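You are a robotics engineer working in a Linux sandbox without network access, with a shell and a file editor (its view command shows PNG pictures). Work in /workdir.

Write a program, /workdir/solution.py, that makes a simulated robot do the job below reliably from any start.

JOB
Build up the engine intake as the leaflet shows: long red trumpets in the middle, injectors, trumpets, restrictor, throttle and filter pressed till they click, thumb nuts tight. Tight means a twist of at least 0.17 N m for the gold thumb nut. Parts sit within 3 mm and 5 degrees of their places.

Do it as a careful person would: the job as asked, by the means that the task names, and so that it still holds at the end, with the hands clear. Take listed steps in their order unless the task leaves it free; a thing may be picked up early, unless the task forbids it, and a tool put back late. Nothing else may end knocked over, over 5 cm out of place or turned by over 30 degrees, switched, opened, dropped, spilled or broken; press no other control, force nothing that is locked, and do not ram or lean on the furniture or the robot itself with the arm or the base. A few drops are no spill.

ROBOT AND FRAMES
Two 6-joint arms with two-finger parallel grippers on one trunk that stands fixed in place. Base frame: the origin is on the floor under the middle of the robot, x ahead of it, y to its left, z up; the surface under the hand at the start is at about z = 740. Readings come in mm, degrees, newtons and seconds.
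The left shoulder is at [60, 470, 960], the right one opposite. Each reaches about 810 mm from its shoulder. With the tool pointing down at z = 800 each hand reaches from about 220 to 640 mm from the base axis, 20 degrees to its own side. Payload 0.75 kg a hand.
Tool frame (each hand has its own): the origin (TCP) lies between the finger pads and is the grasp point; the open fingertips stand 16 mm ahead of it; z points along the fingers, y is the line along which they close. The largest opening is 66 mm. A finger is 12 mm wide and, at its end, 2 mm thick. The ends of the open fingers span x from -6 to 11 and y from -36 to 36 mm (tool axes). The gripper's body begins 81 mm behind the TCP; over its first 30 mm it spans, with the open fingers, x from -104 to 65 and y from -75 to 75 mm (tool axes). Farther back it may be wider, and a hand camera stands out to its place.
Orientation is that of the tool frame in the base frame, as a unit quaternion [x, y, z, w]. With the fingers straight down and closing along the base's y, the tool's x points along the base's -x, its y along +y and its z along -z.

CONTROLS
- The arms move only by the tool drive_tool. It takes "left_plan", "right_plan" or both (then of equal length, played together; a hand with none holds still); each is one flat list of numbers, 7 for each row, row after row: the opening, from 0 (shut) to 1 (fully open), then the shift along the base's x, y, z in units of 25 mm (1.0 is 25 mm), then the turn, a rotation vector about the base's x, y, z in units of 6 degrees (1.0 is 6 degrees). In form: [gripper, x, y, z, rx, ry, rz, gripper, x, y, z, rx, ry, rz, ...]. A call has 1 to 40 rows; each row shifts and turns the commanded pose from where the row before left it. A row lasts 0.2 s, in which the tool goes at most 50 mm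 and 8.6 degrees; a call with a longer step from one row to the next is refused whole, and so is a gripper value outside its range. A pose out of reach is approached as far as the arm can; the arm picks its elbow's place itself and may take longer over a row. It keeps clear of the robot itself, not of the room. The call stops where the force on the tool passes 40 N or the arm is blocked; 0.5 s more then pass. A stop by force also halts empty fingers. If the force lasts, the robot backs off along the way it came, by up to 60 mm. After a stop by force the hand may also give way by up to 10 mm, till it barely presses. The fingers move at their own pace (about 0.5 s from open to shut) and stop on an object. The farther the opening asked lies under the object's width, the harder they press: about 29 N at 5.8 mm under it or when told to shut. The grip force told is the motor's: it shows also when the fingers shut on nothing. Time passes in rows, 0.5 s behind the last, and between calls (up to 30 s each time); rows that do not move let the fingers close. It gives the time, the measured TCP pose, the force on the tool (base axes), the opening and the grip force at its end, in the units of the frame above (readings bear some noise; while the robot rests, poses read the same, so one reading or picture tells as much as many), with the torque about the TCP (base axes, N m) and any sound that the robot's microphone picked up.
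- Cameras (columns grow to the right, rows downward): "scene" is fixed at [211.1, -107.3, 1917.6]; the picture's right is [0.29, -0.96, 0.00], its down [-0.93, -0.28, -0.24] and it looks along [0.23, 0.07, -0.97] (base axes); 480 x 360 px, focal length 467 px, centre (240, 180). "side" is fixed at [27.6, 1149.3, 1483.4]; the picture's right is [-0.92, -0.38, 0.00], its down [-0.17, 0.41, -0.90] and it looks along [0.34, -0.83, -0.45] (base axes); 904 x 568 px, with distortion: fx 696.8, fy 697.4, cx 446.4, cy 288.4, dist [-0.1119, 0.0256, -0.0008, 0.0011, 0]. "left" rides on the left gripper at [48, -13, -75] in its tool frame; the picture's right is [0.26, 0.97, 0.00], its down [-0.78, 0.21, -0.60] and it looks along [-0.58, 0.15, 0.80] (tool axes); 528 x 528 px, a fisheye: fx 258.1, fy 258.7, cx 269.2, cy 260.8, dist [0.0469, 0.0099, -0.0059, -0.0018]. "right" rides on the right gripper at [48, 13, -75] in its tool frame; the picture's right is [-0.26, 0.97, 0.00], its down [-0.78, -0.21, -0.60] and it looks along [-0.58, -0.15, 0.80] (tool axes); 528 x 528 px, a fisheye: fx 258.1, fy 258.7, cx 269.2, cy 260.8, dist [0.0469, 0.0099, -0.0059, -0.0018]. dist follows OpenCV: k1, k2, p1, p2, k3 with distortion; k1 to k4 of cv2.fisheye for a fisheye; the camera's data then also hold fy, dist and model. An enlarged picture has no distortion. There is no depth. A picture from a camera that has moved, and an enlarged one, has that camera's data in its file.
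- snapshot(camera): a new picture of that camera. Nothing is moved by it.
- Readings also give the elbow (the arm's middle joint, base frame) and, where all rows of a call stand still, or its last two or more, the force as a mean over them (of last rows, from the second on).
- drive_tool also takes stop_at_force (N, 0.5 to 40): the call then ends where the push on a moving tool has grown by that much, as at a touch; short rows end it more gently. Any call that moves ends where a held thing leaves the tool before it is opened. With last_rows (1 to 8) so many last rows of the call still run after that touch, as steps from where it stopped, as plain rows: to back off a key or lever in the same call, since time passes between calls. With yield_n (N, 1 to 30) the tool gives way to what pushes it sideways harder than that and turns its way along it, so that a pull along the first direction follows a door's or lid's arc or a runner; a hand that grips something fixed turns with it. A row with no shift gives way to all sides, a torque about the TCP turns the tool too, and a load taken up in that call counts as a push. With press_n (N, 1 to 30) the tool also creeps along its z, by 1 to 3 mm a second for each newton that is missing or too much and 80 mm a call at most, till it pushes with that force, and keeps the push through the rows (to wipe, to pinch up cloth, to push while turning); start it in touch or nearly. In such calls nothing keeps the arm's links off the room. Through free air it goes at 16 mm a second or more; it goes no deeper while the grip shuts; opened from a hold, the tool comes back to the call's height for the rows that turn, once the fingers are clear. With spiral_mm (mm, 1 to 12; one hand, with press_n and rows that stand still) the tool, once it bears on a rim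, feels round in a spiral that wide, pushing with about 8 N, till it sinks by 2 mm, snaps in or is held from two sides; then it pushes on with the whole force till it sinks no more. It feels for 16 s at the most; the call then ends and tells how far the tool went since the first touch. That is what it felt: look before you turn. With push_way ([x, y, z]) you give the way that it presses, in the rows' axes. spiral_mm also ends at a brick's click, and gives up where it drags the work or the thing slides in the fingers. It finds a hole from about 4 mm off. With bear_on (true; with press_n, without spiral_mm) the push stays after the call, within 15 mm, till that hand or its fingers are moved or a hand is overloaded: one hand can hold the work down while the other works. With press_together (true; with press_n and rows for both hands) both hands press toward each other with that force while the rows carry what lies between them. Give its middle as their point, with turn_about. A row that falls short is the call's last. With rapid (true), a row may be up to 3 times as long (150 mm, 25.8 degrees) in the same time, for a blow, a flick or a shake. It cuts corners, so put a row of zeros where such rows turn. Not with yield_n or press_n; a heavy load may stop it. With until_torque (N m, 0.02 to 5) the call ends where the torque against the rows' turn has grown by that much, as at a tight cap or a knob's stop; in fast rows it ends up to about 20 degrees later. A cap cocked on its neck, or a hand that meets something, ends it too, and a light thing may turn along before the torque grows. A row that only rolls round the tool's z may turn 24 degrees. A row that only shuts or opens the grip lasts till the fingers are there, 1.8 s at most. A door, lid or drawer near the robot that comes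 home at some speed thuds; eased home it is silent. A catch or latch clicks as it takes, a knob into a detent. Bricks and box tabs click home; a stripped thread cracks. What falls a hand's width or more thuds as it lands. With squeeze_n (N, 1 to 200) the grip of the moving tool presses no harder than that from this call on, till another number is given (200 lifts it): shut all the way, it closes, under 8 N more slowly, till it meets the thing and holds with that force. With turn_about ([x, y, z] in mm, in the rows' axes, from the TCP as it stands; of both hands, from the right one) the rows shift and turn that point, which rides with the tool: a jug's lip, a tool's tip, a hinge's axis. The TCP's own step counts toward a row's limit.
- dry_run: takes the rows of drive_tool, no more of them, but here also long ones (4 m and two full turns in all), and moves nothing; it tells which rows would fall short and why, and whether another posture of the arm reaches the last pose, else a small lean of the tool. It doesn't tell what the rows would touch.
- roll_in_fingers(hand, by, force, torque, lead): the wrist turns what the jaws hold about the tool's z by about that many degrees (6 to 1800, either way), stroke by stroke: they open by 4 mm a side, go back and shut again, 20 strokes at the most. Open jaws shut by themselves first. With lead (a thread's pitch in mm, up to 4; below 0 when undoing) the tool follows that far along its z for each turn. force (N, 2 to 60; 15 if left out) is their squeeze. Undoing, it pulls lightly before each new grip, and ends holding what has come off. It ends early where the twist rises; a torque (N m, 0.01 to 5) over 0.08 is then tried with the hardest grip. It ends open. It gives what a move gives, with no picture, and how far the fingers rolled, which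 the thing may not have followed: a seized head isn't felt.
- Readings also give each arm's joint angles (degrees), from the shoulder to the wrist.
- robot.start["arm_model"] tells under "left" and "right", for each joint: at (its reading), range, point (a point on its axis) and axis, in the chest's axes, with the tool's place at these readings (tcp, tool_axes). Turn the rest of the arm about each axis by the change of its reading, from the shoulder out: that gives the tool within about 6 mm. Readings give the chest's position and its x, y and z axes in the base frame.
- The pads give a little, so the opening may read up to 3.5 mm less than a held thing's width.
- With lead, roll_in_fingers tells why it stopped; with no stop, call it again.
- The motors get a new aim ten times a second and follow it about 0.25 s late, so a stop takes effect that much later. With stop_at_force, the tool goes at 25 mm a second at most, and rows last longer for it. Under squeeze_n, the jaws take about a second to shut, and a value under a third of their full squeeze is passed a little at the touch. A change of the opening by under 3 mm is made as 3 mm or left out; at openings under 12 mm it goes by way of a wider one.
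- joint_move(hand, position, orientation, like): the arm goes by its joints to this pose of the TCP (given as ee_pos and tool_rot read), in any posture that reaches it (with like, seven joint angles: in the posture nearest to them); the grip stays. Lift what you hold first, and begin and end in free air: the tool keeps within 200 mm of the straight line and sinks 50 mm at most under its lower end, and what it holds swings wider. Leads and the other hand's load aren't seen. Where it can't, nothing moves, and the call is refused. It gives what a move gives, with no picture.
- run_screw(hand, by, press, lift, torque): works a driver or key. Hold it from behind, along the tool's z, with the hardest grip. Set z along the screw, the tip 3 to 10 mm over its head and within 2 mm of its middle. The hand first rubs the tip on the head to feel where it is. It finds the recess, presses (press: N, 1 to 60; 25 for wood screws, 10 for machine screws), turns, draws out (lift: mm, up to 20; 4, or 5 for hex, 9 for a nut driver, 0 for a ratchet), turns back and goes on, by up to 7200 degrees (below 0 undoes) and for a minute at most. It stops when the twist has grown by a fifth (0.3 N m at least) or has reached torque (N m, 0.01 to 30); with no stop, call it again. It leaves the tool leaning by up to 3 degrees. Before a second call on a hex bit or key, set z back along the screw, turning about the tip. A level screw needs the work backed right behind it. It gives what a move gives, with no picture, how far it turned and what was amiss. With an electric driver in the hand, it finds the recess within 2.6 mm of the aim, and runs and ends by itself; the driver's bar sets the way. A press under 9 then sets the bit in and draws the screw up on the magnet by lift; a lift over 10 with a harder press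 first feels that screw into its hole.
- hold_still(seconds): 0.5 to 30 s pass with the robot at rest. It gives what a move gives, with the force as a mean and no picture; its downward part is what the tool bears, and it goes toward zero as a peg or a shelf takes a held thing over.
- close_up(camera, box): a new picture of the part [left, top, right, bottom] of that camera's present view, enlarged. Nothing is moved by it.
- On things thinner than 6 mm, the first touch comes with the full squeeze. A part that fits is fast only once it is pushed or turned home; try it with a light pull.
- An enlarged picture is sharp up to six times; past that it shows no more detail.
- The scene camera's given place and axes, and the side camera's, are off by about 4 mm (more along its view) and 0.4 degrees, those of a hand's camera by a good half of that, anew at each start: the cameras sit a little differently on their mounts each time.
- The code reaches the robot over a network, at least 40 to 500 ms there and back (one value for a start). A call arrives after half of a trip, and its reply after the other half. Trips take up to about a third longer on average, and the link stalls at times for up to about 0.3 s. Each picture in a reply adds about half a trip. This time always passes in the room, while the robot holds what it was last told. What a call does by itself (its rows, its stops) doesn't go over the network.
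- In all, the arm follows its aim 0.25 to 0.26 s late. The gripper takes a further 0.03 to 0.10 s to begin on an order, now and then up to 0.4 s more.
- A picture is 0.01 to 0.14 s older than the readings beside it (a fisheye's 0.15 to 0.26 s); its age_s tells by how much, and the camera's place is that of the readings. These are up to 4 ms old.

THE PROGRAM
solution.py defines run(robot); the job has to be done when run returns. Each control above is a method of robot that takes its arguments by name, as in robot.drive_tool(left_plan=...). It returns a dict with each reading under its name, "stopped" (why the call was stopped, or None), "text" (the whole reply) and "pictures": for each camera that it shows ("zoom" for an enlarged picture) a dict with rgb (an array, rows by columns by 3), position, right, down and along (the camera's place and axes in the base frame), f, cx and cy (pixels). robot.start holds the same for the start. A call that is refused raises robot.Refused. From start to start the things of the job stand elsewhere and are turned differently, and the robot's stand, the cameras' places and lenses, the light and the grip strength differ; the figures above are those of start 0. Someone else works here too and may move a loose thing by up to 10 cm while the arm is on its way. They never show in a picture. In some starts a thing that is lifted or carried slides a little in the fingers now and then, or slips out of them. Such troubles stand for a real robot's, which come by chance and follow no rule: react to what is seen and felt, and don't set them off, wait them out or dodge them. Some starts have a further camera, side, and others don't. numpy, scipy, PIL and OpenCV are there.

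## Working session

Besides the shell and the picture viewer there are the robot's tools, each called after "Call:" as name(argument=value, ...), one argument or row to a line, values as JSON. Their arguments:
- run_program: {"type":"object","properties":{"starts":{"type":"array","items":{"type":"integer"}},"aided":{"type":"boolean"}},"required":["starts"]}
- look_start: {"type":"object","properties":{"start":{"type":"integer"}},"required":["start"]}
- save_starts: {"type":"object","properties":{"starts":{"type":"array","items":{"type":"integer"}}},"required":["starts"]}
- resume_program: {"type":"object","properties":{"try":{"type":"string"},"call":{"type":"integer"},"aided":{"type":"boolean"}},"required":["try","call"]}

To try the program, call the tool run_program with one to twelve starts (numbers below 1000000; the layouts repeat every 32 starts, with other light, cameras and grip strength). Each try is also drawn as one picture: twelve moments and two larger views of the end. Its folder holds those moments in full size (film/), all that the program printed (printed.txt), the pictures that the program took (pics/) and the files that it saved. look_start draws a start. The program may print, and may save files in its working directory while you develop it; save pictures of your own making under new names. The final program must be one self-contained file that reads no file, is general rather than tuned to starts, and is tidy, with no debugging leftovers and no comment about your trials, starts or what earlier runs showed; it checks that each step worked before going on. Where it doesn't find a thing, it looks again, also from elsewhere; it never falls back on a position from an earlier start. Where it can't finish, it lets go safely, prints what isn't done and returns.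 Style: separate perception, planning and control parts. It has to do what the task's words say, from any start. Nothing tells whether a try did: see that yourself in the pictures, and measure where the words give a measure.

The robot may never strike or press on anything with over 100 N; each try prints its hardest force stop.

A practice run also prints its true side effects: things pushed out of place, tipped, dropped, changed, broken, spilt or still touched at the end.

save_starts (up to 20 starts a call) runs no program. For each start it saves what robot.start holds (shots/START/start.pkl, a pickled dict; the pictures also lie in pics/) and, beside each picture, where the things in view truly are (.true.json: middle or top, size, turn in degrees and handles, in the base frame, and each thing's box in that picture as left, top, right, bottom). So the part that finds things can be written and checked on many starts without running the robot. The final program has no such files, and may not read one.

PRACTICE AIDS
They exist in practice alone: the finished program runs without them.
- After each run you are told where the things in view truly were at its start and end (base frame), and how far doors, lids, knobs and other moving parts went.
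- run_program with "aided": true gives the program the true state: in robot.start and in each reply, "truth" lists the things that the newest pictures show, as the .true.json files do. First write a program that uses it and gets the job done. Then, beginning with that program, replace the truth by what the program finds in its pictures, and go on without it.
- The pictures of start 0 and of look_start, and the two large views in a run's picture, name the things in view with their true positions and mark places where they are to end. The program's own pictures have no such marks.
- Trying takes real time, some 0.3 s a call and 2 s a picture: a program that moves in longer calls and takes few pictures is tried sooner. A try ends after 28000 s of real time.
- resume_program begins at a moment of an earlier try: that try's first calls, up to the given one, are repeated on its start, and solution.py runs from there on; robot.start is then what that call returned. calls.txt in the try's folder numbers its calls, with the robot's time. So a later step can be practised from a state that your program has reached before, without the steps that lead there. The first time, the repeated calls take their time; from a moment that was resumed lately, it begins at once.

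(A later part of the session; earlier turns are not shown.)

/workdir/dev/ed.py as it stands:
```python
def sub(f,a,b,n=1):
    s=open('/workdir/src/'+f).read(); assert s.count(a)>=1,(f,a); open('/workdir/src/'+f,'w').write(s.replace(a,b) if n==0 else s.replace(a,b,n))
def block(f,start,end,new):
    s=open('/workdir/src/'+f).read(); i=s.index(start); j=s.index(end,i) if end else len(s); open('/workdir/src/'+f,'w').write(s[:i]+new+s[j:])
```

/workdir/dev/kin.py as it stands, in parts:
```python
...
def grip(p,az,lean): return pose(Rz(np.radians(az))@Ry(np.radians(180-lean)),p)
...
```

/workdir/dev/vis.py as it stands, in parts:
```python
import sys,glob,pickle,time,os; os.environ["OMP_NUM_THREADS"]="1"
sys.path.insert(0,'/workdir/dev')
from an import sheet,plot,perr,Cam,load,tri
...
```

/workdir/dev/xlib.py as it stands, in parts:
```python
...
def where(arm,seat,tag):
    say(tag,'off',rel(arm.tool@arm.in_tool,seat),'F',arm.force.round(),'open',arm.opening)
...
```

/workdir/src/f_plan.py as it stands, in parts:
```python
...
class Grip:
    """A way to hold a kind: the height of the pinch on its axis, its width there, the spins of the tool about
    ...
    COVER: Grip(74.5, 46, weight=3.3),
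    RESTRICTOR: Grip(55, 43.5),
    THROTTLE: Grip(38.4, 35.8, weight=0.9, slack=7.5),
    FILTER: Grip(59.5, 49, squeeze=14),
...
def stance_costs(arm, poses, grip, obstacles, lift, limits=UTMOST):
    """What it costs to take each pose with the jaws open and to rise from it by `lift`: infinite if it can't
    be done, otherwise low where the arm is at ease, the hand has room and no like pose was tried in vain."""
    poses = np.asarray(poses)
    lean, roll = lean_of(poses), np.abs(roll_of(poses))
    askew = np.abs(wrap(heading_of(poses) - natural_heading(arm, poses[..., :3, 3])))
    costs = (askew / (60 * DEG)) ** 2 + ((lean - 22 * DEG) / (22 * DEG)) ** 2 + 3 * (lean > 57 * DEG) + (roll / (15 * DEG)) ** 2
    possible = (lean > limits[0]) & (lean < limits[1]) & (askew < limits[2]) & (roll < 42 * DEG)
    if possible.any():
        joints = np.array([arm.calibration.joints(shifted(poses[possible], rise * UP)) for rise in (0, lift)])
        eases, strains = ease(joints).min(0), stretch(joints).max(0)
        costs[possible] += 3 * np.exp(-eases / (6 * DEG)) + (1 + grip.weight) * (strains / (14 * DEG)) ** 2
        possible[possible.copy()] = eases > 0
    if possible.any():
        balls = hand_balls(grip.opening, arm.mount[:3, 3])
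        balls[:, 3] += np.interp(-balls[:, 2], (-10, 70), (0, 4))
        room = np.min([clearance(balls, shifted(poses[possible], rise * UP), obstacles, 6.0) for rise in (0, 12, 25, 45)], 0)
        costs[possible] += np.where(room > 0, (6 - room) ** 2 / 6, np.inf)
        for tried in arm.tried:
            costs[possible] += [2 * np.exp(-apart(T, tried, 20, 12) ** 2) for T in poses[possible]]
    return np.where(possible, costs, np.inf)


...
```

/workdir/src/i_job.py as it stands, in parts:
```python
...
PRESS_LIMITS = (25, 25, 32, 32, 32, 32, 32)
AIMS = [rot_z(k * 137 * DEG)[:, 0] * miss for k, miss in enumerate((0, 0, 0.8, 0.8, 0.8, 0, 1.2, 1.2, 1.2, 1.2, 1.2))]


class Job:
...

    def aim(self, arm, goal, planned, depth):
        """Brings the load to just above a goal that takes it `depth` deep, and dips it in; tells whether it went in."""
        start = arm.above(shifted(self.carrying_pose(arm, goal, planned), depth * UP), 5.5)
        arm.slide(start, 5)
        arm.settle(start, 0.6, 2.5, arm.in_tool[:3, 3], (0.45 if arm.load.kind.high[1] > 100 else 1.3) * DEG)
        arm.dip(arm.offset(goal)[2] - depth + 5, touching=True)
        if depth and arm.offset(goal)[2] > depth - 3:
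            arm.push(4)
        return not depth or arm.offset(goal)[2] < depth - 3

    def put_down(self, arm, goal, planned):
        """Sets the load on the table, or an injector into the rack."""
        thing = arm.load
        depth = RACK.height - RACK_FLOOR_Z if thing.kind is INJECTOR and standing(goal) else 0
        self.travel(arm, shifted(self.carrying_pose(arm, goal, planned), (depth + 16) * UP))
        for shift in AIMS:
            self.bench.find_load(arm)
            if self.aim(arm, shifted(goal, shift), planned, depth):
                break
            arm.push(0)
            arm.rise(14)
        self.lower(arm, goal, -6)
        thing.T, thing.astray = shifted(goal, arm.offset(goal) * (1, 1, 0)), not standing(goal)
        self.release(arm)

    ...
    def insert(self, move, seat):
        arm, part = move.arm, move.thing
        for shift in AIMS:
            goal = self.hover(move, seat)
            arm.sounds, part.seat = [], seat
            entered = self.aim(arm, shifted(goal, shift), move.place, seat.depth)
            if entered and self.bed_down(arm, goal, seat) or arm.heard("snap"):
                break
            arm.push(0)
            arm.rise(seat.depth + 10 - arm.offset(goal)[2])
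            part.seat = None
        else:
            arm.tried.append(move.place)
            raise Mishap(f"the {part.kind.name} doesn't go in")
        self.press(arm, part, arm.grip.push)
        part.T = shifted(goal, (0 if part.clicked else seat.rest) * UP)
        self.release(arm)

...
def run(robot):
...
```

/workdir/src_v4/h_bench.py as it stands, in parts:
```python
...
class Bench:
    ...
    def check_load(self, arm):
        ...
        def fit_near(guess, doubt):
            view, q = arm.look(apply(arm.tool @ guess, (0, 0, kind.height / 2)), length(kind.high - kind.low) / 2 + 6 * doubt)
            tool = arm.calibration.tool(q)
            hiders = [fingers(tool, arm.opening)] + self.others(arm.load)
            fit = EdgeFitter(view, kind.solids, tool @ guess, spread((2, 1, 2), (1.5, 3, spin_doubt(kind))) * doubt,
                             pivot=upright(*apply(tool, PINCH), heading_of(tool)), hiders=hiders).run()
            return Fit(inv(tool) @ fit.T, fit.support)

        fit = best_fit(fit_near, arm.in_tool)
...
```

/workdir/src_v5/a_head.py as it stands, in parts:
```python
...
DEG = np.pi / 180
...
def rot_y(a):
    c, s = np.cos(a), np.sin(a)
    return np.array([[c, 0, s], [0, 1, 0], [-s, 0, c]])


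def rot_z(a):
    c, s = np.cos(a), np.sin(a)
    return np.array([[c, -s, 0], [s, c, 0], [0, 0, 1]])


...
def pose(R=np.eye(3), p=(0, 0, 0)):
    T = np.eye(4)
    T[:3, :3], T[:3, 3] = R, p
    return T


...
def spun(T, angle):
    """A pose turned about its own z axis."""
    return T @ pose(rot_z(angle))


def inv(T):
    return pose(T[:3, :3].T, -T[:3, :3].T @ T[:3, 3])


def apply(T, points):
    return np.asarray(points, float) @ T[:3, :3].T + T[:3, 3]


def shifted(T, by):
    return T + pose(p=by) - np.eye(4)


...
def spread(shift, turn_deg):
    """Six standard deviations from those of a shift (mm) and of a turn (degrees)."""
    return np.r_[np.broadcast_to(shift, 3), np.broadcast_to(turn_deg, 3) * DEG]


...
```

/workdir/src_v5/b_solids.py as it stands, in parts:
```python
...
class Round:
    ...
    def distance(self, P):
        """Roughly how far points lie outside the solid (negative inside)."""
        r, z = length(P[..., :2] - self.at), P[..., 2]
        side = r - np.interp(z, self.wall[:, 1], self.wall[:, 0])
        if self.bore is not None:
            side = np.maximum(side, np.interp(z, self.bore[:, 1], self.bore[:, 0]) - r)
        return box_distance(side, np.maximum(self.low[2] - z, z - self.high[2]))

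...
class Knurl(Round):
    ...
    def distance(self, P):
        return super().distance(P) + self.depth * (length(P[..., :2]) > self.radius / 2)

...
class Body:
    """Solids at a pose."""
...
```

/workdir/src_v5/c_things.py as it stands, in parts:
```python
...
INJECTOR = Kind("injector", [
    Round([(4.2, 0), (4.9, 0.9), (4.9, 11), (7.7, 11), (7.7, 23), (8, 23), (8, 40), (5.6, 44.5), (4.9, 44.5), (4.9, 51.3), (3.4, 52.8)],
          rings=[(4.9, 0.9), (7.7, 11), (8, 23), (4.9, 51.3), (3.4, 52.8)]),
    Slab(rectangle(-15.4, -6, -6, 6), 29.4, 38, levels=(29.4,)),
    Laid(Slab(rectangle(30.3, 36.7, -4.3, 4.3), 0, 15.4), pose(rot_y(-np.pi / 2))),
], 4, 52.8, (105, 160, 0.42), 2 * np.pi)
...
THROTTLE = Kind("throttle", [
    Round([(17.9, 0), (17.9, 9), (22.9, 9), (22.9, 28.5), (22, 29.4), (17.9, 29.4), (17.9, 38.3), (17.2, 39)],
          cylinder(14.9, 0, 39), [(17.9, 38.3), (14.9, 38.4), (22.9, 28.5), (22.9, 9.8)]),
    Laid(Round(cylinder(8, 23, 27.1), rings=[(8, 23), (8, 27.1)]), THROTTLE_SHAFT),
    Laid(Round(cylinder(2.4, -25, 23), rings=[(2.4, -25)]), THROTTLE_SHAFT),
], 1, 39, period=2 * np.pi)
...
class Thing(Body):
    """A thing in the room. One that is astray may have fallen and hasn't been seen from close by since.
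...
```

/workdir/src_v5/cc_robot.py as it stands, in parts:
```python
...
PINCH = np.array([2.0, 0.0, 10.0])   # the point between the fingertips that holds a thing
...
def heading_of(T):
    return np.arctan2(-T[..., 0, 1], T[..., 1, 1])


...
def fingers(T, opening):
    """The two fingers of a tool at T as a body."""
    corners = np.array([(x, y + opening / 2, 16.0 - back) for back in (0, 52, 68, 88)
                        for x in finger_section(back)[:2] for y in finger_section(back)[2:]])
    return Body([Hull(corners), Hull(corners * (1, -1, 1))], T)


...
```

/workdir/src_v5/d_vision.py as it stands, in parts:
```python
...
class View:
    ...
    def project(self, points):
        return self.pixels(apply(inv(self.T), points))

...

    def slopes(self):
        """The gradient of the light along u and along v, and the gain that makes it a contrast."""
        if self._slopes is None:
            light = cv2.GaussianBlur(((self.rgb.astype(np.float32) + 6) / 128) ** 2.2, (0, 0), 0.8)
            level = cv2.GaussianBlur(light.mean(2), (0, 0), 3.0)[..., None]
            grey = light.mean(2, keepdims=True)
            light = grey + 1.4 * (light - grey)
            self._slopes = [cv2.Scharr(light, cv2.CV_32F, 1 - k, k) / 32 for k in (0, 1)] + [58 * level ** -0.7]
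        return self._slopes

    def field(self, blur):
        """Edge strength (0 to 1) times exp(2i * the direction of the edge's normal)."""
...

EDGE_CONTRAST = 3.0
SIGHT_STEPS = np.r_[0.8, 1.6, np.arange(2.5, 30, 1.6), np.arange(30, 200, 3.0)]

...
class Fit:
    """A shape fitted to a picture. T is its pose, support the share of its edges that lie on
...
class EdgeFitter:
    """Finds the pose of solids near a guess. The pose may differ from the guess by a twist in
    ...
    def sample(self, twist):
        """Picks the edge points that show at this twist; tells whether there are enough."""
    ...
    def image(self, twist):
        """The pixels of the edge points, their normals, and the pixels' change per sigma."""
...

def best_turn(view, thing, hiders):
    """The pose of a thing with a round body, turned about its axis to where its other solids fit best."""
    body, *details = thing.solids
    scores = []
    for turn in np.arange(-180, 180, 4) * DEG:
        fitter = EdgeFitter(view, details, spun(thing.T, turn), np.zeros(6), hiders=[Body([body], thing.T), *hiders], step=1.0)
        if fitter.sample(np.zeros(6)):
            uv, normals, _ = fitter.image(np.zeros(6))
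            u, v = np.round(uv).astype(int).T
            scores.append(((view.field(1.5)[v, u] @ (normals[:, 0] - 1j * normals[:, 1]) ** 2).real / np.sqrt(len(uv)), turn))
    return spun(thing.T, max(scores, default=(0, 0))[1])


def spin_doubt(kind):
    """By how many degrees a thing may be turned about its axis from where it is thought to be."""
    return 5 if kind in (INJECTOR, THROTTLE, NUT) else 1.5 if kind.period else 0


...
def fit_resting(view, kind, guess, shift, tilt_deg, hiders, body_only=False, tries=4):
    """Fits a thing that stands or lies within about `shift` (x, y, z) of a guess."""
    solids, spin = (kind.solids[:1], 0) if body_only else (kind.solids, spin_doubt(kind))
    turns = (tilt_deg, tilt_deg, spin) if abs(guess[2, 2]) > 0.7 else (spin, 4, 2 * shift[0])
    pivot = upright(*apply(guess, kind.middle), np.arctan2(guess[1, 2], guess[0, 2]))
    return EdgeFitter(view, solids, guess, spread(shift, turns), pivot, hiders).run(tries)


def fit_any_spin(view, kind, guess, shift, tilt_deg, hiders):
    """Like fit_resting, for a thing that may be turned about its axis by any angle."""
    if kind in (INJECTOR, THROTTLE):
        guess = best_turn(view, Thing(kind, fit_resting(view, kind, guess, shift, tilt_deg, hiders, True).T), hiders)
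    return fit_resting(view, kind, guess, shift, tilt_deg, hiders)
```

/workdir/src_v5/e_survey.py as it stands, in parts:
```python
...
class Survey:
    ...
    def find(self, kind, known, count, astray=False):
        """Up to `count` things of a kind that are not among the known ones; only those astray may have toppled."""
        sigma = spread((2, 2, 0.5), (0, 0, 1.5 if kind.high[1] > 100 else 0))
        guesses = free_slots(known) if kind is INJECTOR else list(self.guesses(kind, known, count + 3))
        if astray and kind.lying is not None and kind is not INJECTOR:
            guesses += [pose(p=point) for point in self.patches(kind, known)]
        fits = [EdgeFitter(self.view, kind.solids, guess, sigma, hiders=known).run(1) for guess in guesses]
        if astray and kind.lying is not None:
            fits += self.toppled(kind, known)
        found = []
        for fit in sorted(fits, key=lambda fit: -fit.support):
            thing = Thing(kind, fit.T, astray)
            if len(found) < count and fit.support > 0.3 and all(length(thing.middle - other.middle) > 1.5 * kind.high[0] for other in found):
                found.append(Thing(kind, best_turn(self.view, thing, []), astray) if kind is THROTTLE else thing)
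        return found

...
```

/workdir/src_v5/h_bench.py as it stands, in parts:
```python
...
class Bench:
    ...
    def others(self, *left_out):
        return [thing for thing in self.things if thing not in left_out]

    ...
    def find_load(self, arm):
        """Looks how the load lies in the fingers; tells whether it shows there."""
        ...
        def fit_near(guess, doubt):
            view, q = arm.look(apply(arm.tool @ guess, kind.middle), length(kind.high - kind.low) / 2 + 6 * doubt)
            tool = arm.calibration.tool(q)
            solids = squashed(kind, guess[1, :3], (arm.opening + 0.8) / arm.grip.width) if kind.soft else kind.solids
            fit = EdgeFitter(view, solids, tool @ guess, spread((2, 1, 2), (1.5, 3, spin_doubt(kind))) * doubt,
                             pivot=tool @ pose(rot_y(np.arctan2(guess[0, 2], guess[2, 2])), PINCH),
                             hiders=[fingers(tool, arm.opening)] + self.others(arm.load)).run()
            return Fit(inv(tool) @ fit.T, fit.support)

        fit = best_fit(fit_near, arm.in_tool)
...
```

```bash
cd /workdir && grep -n 'best_turn\|fit_any_spin\|AIMS' src/*.py && cat > tmp/e.py <<'E'
import sys; sys.path.insert(0,'/workdir/dev')
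from ed import *
block('d_vision.py','def best_turn(','def spin_doubt(','''def best_turn(view, kind, T, hiders, span=np.pi):
    """A pose turned about its axis, by up to `span`, to where the black lug on the round body of the kind
    meets the most edges and the least light. Other kinds keep their pose."""
    if kind not in (INJECTOR, THROTTLE):
        return T
    body, lug, *rest = kind.solids
    turns = np.arange(-round(span / (3 * DEG)), round(span / (3 * DEG)) + 1) * 3 * DEG
    edges, light = np.where(turns == 0, 1e-3, 0), np.full(len(turns), np.inf)
    for k, turn in enumerate(turns):
        fitter = EdgeFitter(view, [lug, *rest], spun(T, turn), np.zeros(6), hiders=[Body([body], T), *hiders], step=1.0)
        if fitter.sample(np.zeros(6)):
            uv, normals, _ = fitter.image(np.zeros(6))
            edges[k] = (view.sampled(view.field(1.5), uv) @ (normals[:, 0] - 1j * normals[:, 1]) ** 2).real / np.sqrt(len(uv))
            inside = 0.75 * fitter.points[lug.distance(fitter.points) < 0.1] + 0.125 * (lug.low + lug.high)
            if len(inside) > 12:
                light[k] = view.sampled(view.rgb, view.project(apply(fitter.guess, inside))).max(1).mean() + 5
    light[np.isinf(light)] = min(light.min(), 255)
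    return spun(T, turns[np.argmax(edges / light * np.where(turns == 0, 1.15, 1))])


''')
sub('d_vision.py','''    def slopes(self):''','''    def sampled(self, image, uv):
        u, v = np.clip(np.round(uv).astype(int), 0, self.size - 1).T
        return image[v, u]

    def slopes(self):''')
sub('d_vision.py','''    return EdgeFitter(view, solids, guess, spread(shift, turns), pivot, hiders).run(tries)
''','''    fit = EdgeFitter(view, solids, guess, spread(shift, turns), pivot, hiders).run(tries)
    return fit if body_only else Fit(best_turn(view, kind, fit.T, hiders, SPIN_SEARCH), fit.support)
''')
sub('d_vision.py','''best_turn(view, Thing(kind, fit_resting(view, kind, guess, shift, tilt_deg, hiders, True).T), hiders)''','''best_turn(view, kind, fit_resting(view, kind, guess, shift, tilt_deg, hiders, True).T, hiders)''')
sub('d_vision.py','''EDGE_CONTRAST = 3.0
''','''EDGE_CONTRAST, SPIN_SEARCH = 3.0, 24 * DEG
''')
sub('e_survey.py','''best_turn(self.view, thing, [])''','''best_turn(self.view, kind, fit.T, [])''')
sub('h_bench.py','''            fit = EdgeFitter(view, solids, tool @ guess, spread((2, 1, 2), (1.5, 3, spin_doubt(kind))) * doubt,
                             pivot=tool @ pose(rot_y(np.arctan2(guess[0, 2], guess[2, 2])), PINCH),
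                             hiders=[fingers(tool, arm.opening)] + self.others(arm.load)).run()
            return Fit(inv(tool) @ fit.T, fit.support)
''','''            hiders = [fingers(tool, arm.opening)] + self.others(arm.load)
            fit = EdgeFitter(view, solids, tool @ guess, spread((2, 1, 2), (1.5, 3, spin_doubt(kind))) * doubt,
                             pivot=tool @ pose(rot_y(np.arctan2(guess[0, 2], guess[2, 2])), PINCH), hiders=hiders).run()
            return Fit(inv(tool) @ best_turn(view, kind, fit.T, hiders, SPIN_SEARCH), fit.support)
''')
sub('f_plan.py','(1 + grip.weight) * (strains','(1 + 2 * grip.weight) * (strains')
sub('f_plan.py','THROTTLE: Grip(38.4, 35.8','THROTTLE: Grip(39.2, 35.8')
sub('f_plan.py','RESTRICTOR: Grip(55, 43.5),','RESTRICTOR: Grip(55, 43.5, push=29),')
sub('i_job.py','''AIMS = [rot_z(k * 137 * DEG)[:, 0] * miss for k, miss in enumerate((0, 0, 0.8, 0.8, 0.8, 0, 1.2, 1.2, 1.2, 1.2, 1.2))]
''','''# Where a load is aimed, one try after the other: ahead and to the left, as the hand faces. How far
# ahead the load is, is what the hand's camera tells least well.
AIMS = ((-0.5, 0.2), (-1.2, 0.2), (0.2, 0.2), (-2, 0.2), (-1, 1.1), (-1, -0.7), (1, 0.2), (0, 1.1), (0, -0.7), (-2, 1.1), (-2, -0.7))
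''')
sub('i_job.py','''    def aim(self, arm, goal, planned, depth):
        """Brings the load to just above a goal that takes it `depth` deep, and dips it in; tells whether it went in."""
''','''    def aim(self, arm, goal, aside, planned, depth):
        """Brings the load to just above a goal that takes it `depth` deep, and dips it in; tells whether it went in."""
        goal = shifted(goal, rot_z(heading_of(planned)) @ (*aside, 0))
''')
sub('i_job.py','''        for shift in AIMS:
            self.bench.find_load(arm)
            if self.aim(arm, shifted(goal, shift), planned, depth):''','''        for aside in AIMS:
            self.bench.find_load(arm)
            if self.aim(arm, goal, aside, planned, depth):''')
sub('i_job.py','''        for shift in AIMS:
            goal = self.hover''','''        for aside in AIMS:
            goal = self.hover''')
sub('i_job.py','self.aim(arm, shifted(goal, shift), move.place, seat.depth)','self.aim(arm, goal, aside, move.place, seat.depth)')
E
python tmp/e.py && ./mk.sh && cd dev && python p1.py 0 4 9 12 7 | cut -c1-420
```

```text
src/d_vision.py:216:def best_turn(view, thing, hiders):
src/d_vision.py:246:def fit_any_spin(view, kind, guess, shift, tilt_deg, hiders):
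src/d_vision.py:249:        guess = best_turn(view, Thing(kind, fit_resting(view, kind, guess, shift, tilt_deg, hiders, True).T), hiders)
src/e_survey.py:116:            fit = fit_any_spin(self.view, kind, rough.T, (1.5, 1.5, 1), 1, known)
src/e_survey.py:132:                found.append(Thing(kind, best_turn(self.view, thing, []), astray) if kind is THROTTLE else thing)
src/h_bench.py:98:            return best([fit, fit_any_spin(view, thing.kind, fit.T, (shift, shift, 2), tilt_deg, hiders)])
src/h_bench.py:107:            fit = best(fit_any_spin(view, kind, T, (4, 4, 2), 1, hiders) for T in guesses)
src/i_job.py:14:AIMS = [rot_z(k * 137 * DEG)[:, 0] * miss for k, miss in enumerate((0, 0, 0.8, 0.8, 0.8, 0, 1.2, 1.2, 1.2, 1.2, 1.2))]
src/i_job.py:121:        for shift in AIMS:
src/i_job.py:168:        for shift in AIMS:
0 [561. -35.] inje: R45/3 R45/4 L45/3 R45/4 | rail: L50/7 L40/4 | fuel: R25/2 | nuts: R25/1 L25/1 | trum: R50/9 R40/2 R25/2 R25/1 | plen: L55/7 | nuts: R35/3 L30/2 | rest: R35/2 | thro: R40/3 | air : R45/3 5s
4 [557. -38.] inje: R45/4 L40/3 R45/4 R45/4 | rail: L50/8 L*25/21> L20/1 | fuel: R25/2 | nuts: R25/1 L20/1 | trum: R45/8 R35/2 R25/2 R20/1 | plen: L55/7 | nuts: L15/8> R20/1 L35/3 | rest: R35/1 | thro: R40/2 | air : R45/3 8s
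9 [551. -41.] inje: R45/3 L40/4 R40/4 R45/4 | rail: L50/7 L20/0 | fuel: R20/1 | nuts: R30/1 L25/1 | trum: R45/6 R35/2 R25/1 R25/1 | plen: L55/7 | nuts: R40/5 L30/3 | rest: R35/1 | thro: R40/2 | air : R40/2 5s
12 [601.  15.] inje: R40/3 L45/4 R45/5 L45/4 | rail: L50/6 L25/1 | fuel: L35/7 | nuts: L40/3 L20/1 | trum: R15/7> L25/1 R20/9> L40/2 R45/4 R30/2 | plen: L55/7 | nuts: L15/10> R35/3 L35/3 | rest: R50/6 | thro: R30/13> L50/5 | air : R55/9 11s
7 [560.  57.] inje: R45/4 L45/3 L45/4 L45/4 | rail: L30/1 L25/2 | fuel: L20/1 | nuts: L25/1 L20/1 | trum: L40/4 R15/7> L25/0 R40/3 R30/1 | plen: L35/2 | nuts: L40/4 L20/2 | rest: R50/6 | thro: R55/8 | air : R15/8> L40/2 8s
```

```bash
cd /workdir && for f in runs/03[13]_start*/log.txt; do echo $f $(grep 'SEEN throttle' $f | sed -E 's/.*\] y//' | tr '\n' ' '); done | sed 's/runs.//; s/.log.txt//'; grep -h 'SEEN injector' runs/033*/log.txt | sed -E 's/.*\] y([-0-9.]+).*yaw ([-0-9.]+).*/\1 \2/' | awk '{printf "%s/%s ",$1,$2+90}'
```

```text
031_start33 1.6 1.5 3.9 4.0
031_start36 1.2 1.4 2.4 2.3
031_start39 -0.6 -0.3 -1.4 -1.4
031_start43
031_start44 0.7 0.8 1.0 0.8
031_start45 0.4 0.2 -0.0 0.5
031_start46 1.5 1.8 1.1 1.3
031_start47 3.1 3.2 2.9 3.0
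033_start64 1.1 1.2 2.3 2.4
033_start66 -1.1 -1.2 -1.0 -0.9
033_start67 2.9 -0.4 -0.4 -1.4 -0.9
033_start69 1.4 1.5 1.2 1.2
033_start70 -0.1 -0.1 -0.1 -0.1
033_start72 -0.8 -0.8 -0.5 -0.5
033_start73 -1.0 9.0 9.7 9.3
033_start74 0.8 0.7 0.0 0.1
0.5/0 0.3/0 1.6/1 -0.1/-1 0.4/0 -1.4/-1 -0.0/0 -0.2/0 -0.4/-1 0.7/0 1.2/1 1.0/0 -0.6/-1 -0.8/-1 0.1/0 -2.2/-2 1.4/1 -1.4/-1 -0.5/0 -0.1/0 0.6/1 -0.0/0 0.4/1 -0.8/-1 0.4/1 3.1/3 0.8/1 1.1/1 -0.1/0 1.1/1 -0.4/0 -0.0/0 
```

```bash
cd /workdir && wc -l src/*.py && ls dev && cat mk.sh
```

```text
   126 src/a_head.py
   170 src/b_solids.py
   143 src/c_things.py
    87 src/cc_robot.py
   262 src/d_vision.py
   145 src/e_survey.py
   355 src/f_plan.py
   258 src/g_arm.py
   160 src/h_bench.py
   373 src/i_job.py
  2079 total
a1.py
a2.py
an.py
b1.py
bundle.py
cam.py
cl.py
cv.py
dk.py
dk2.py
e1.py
e2.py
e3.py
e4.py
e5.py
ed.py
exp_base.py
fi1.py
fi2.py
fi3.py
fitload.py
fl.py
hooks.py
i1.py
i2.py
i3.py
i4.py
i5.py
i6.py
k1.py
k2.py
kin.py
lg.sh
m1.py
m2.py
m3.py
m4.py
mos.py
mv.py
nut.py
nut2.py
nut3.py
p1.py
p10.py
p2.py
p3.py
p4.py
p5.py
p6.py
p7.py
p8.py
p9.py
pb.py
pk.py
pr.py
prof.py
raw.py
res.sh
s1.py
s2.py
s3.py
s4.py
s5.py
s6.py
sh.py
sl.py
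st.py
t1.py
t10.py
t11.py
t12.py
t13.py
t14.py
t15.py
t16.py
t17.py
t18.py
t19.py
t2.py
t3.py
t4.py
t5.py
t6.py
t7.py
t8.py
t9.py
th1.py
th2.py
vis.py
x1.py
x10.py
x11.py
x12.py
x13.py
x14.py
x2.py
x3.py
x4.py
x5.py
x6.py
x7.py
x8.py
x9.py
xlib.py
xr.py
y1.py
y2.py
#!/bin/bash
cd /workdir; export LC_ALL=C
if [ -z "$1" ]; then cat src/*.py > solution.py; else cat src/*.py dev/hooks.py dev/xlib.py dev/$1.py > solution.py; fi
python -c "exec(open('/workdir/solution.py').read())"
```

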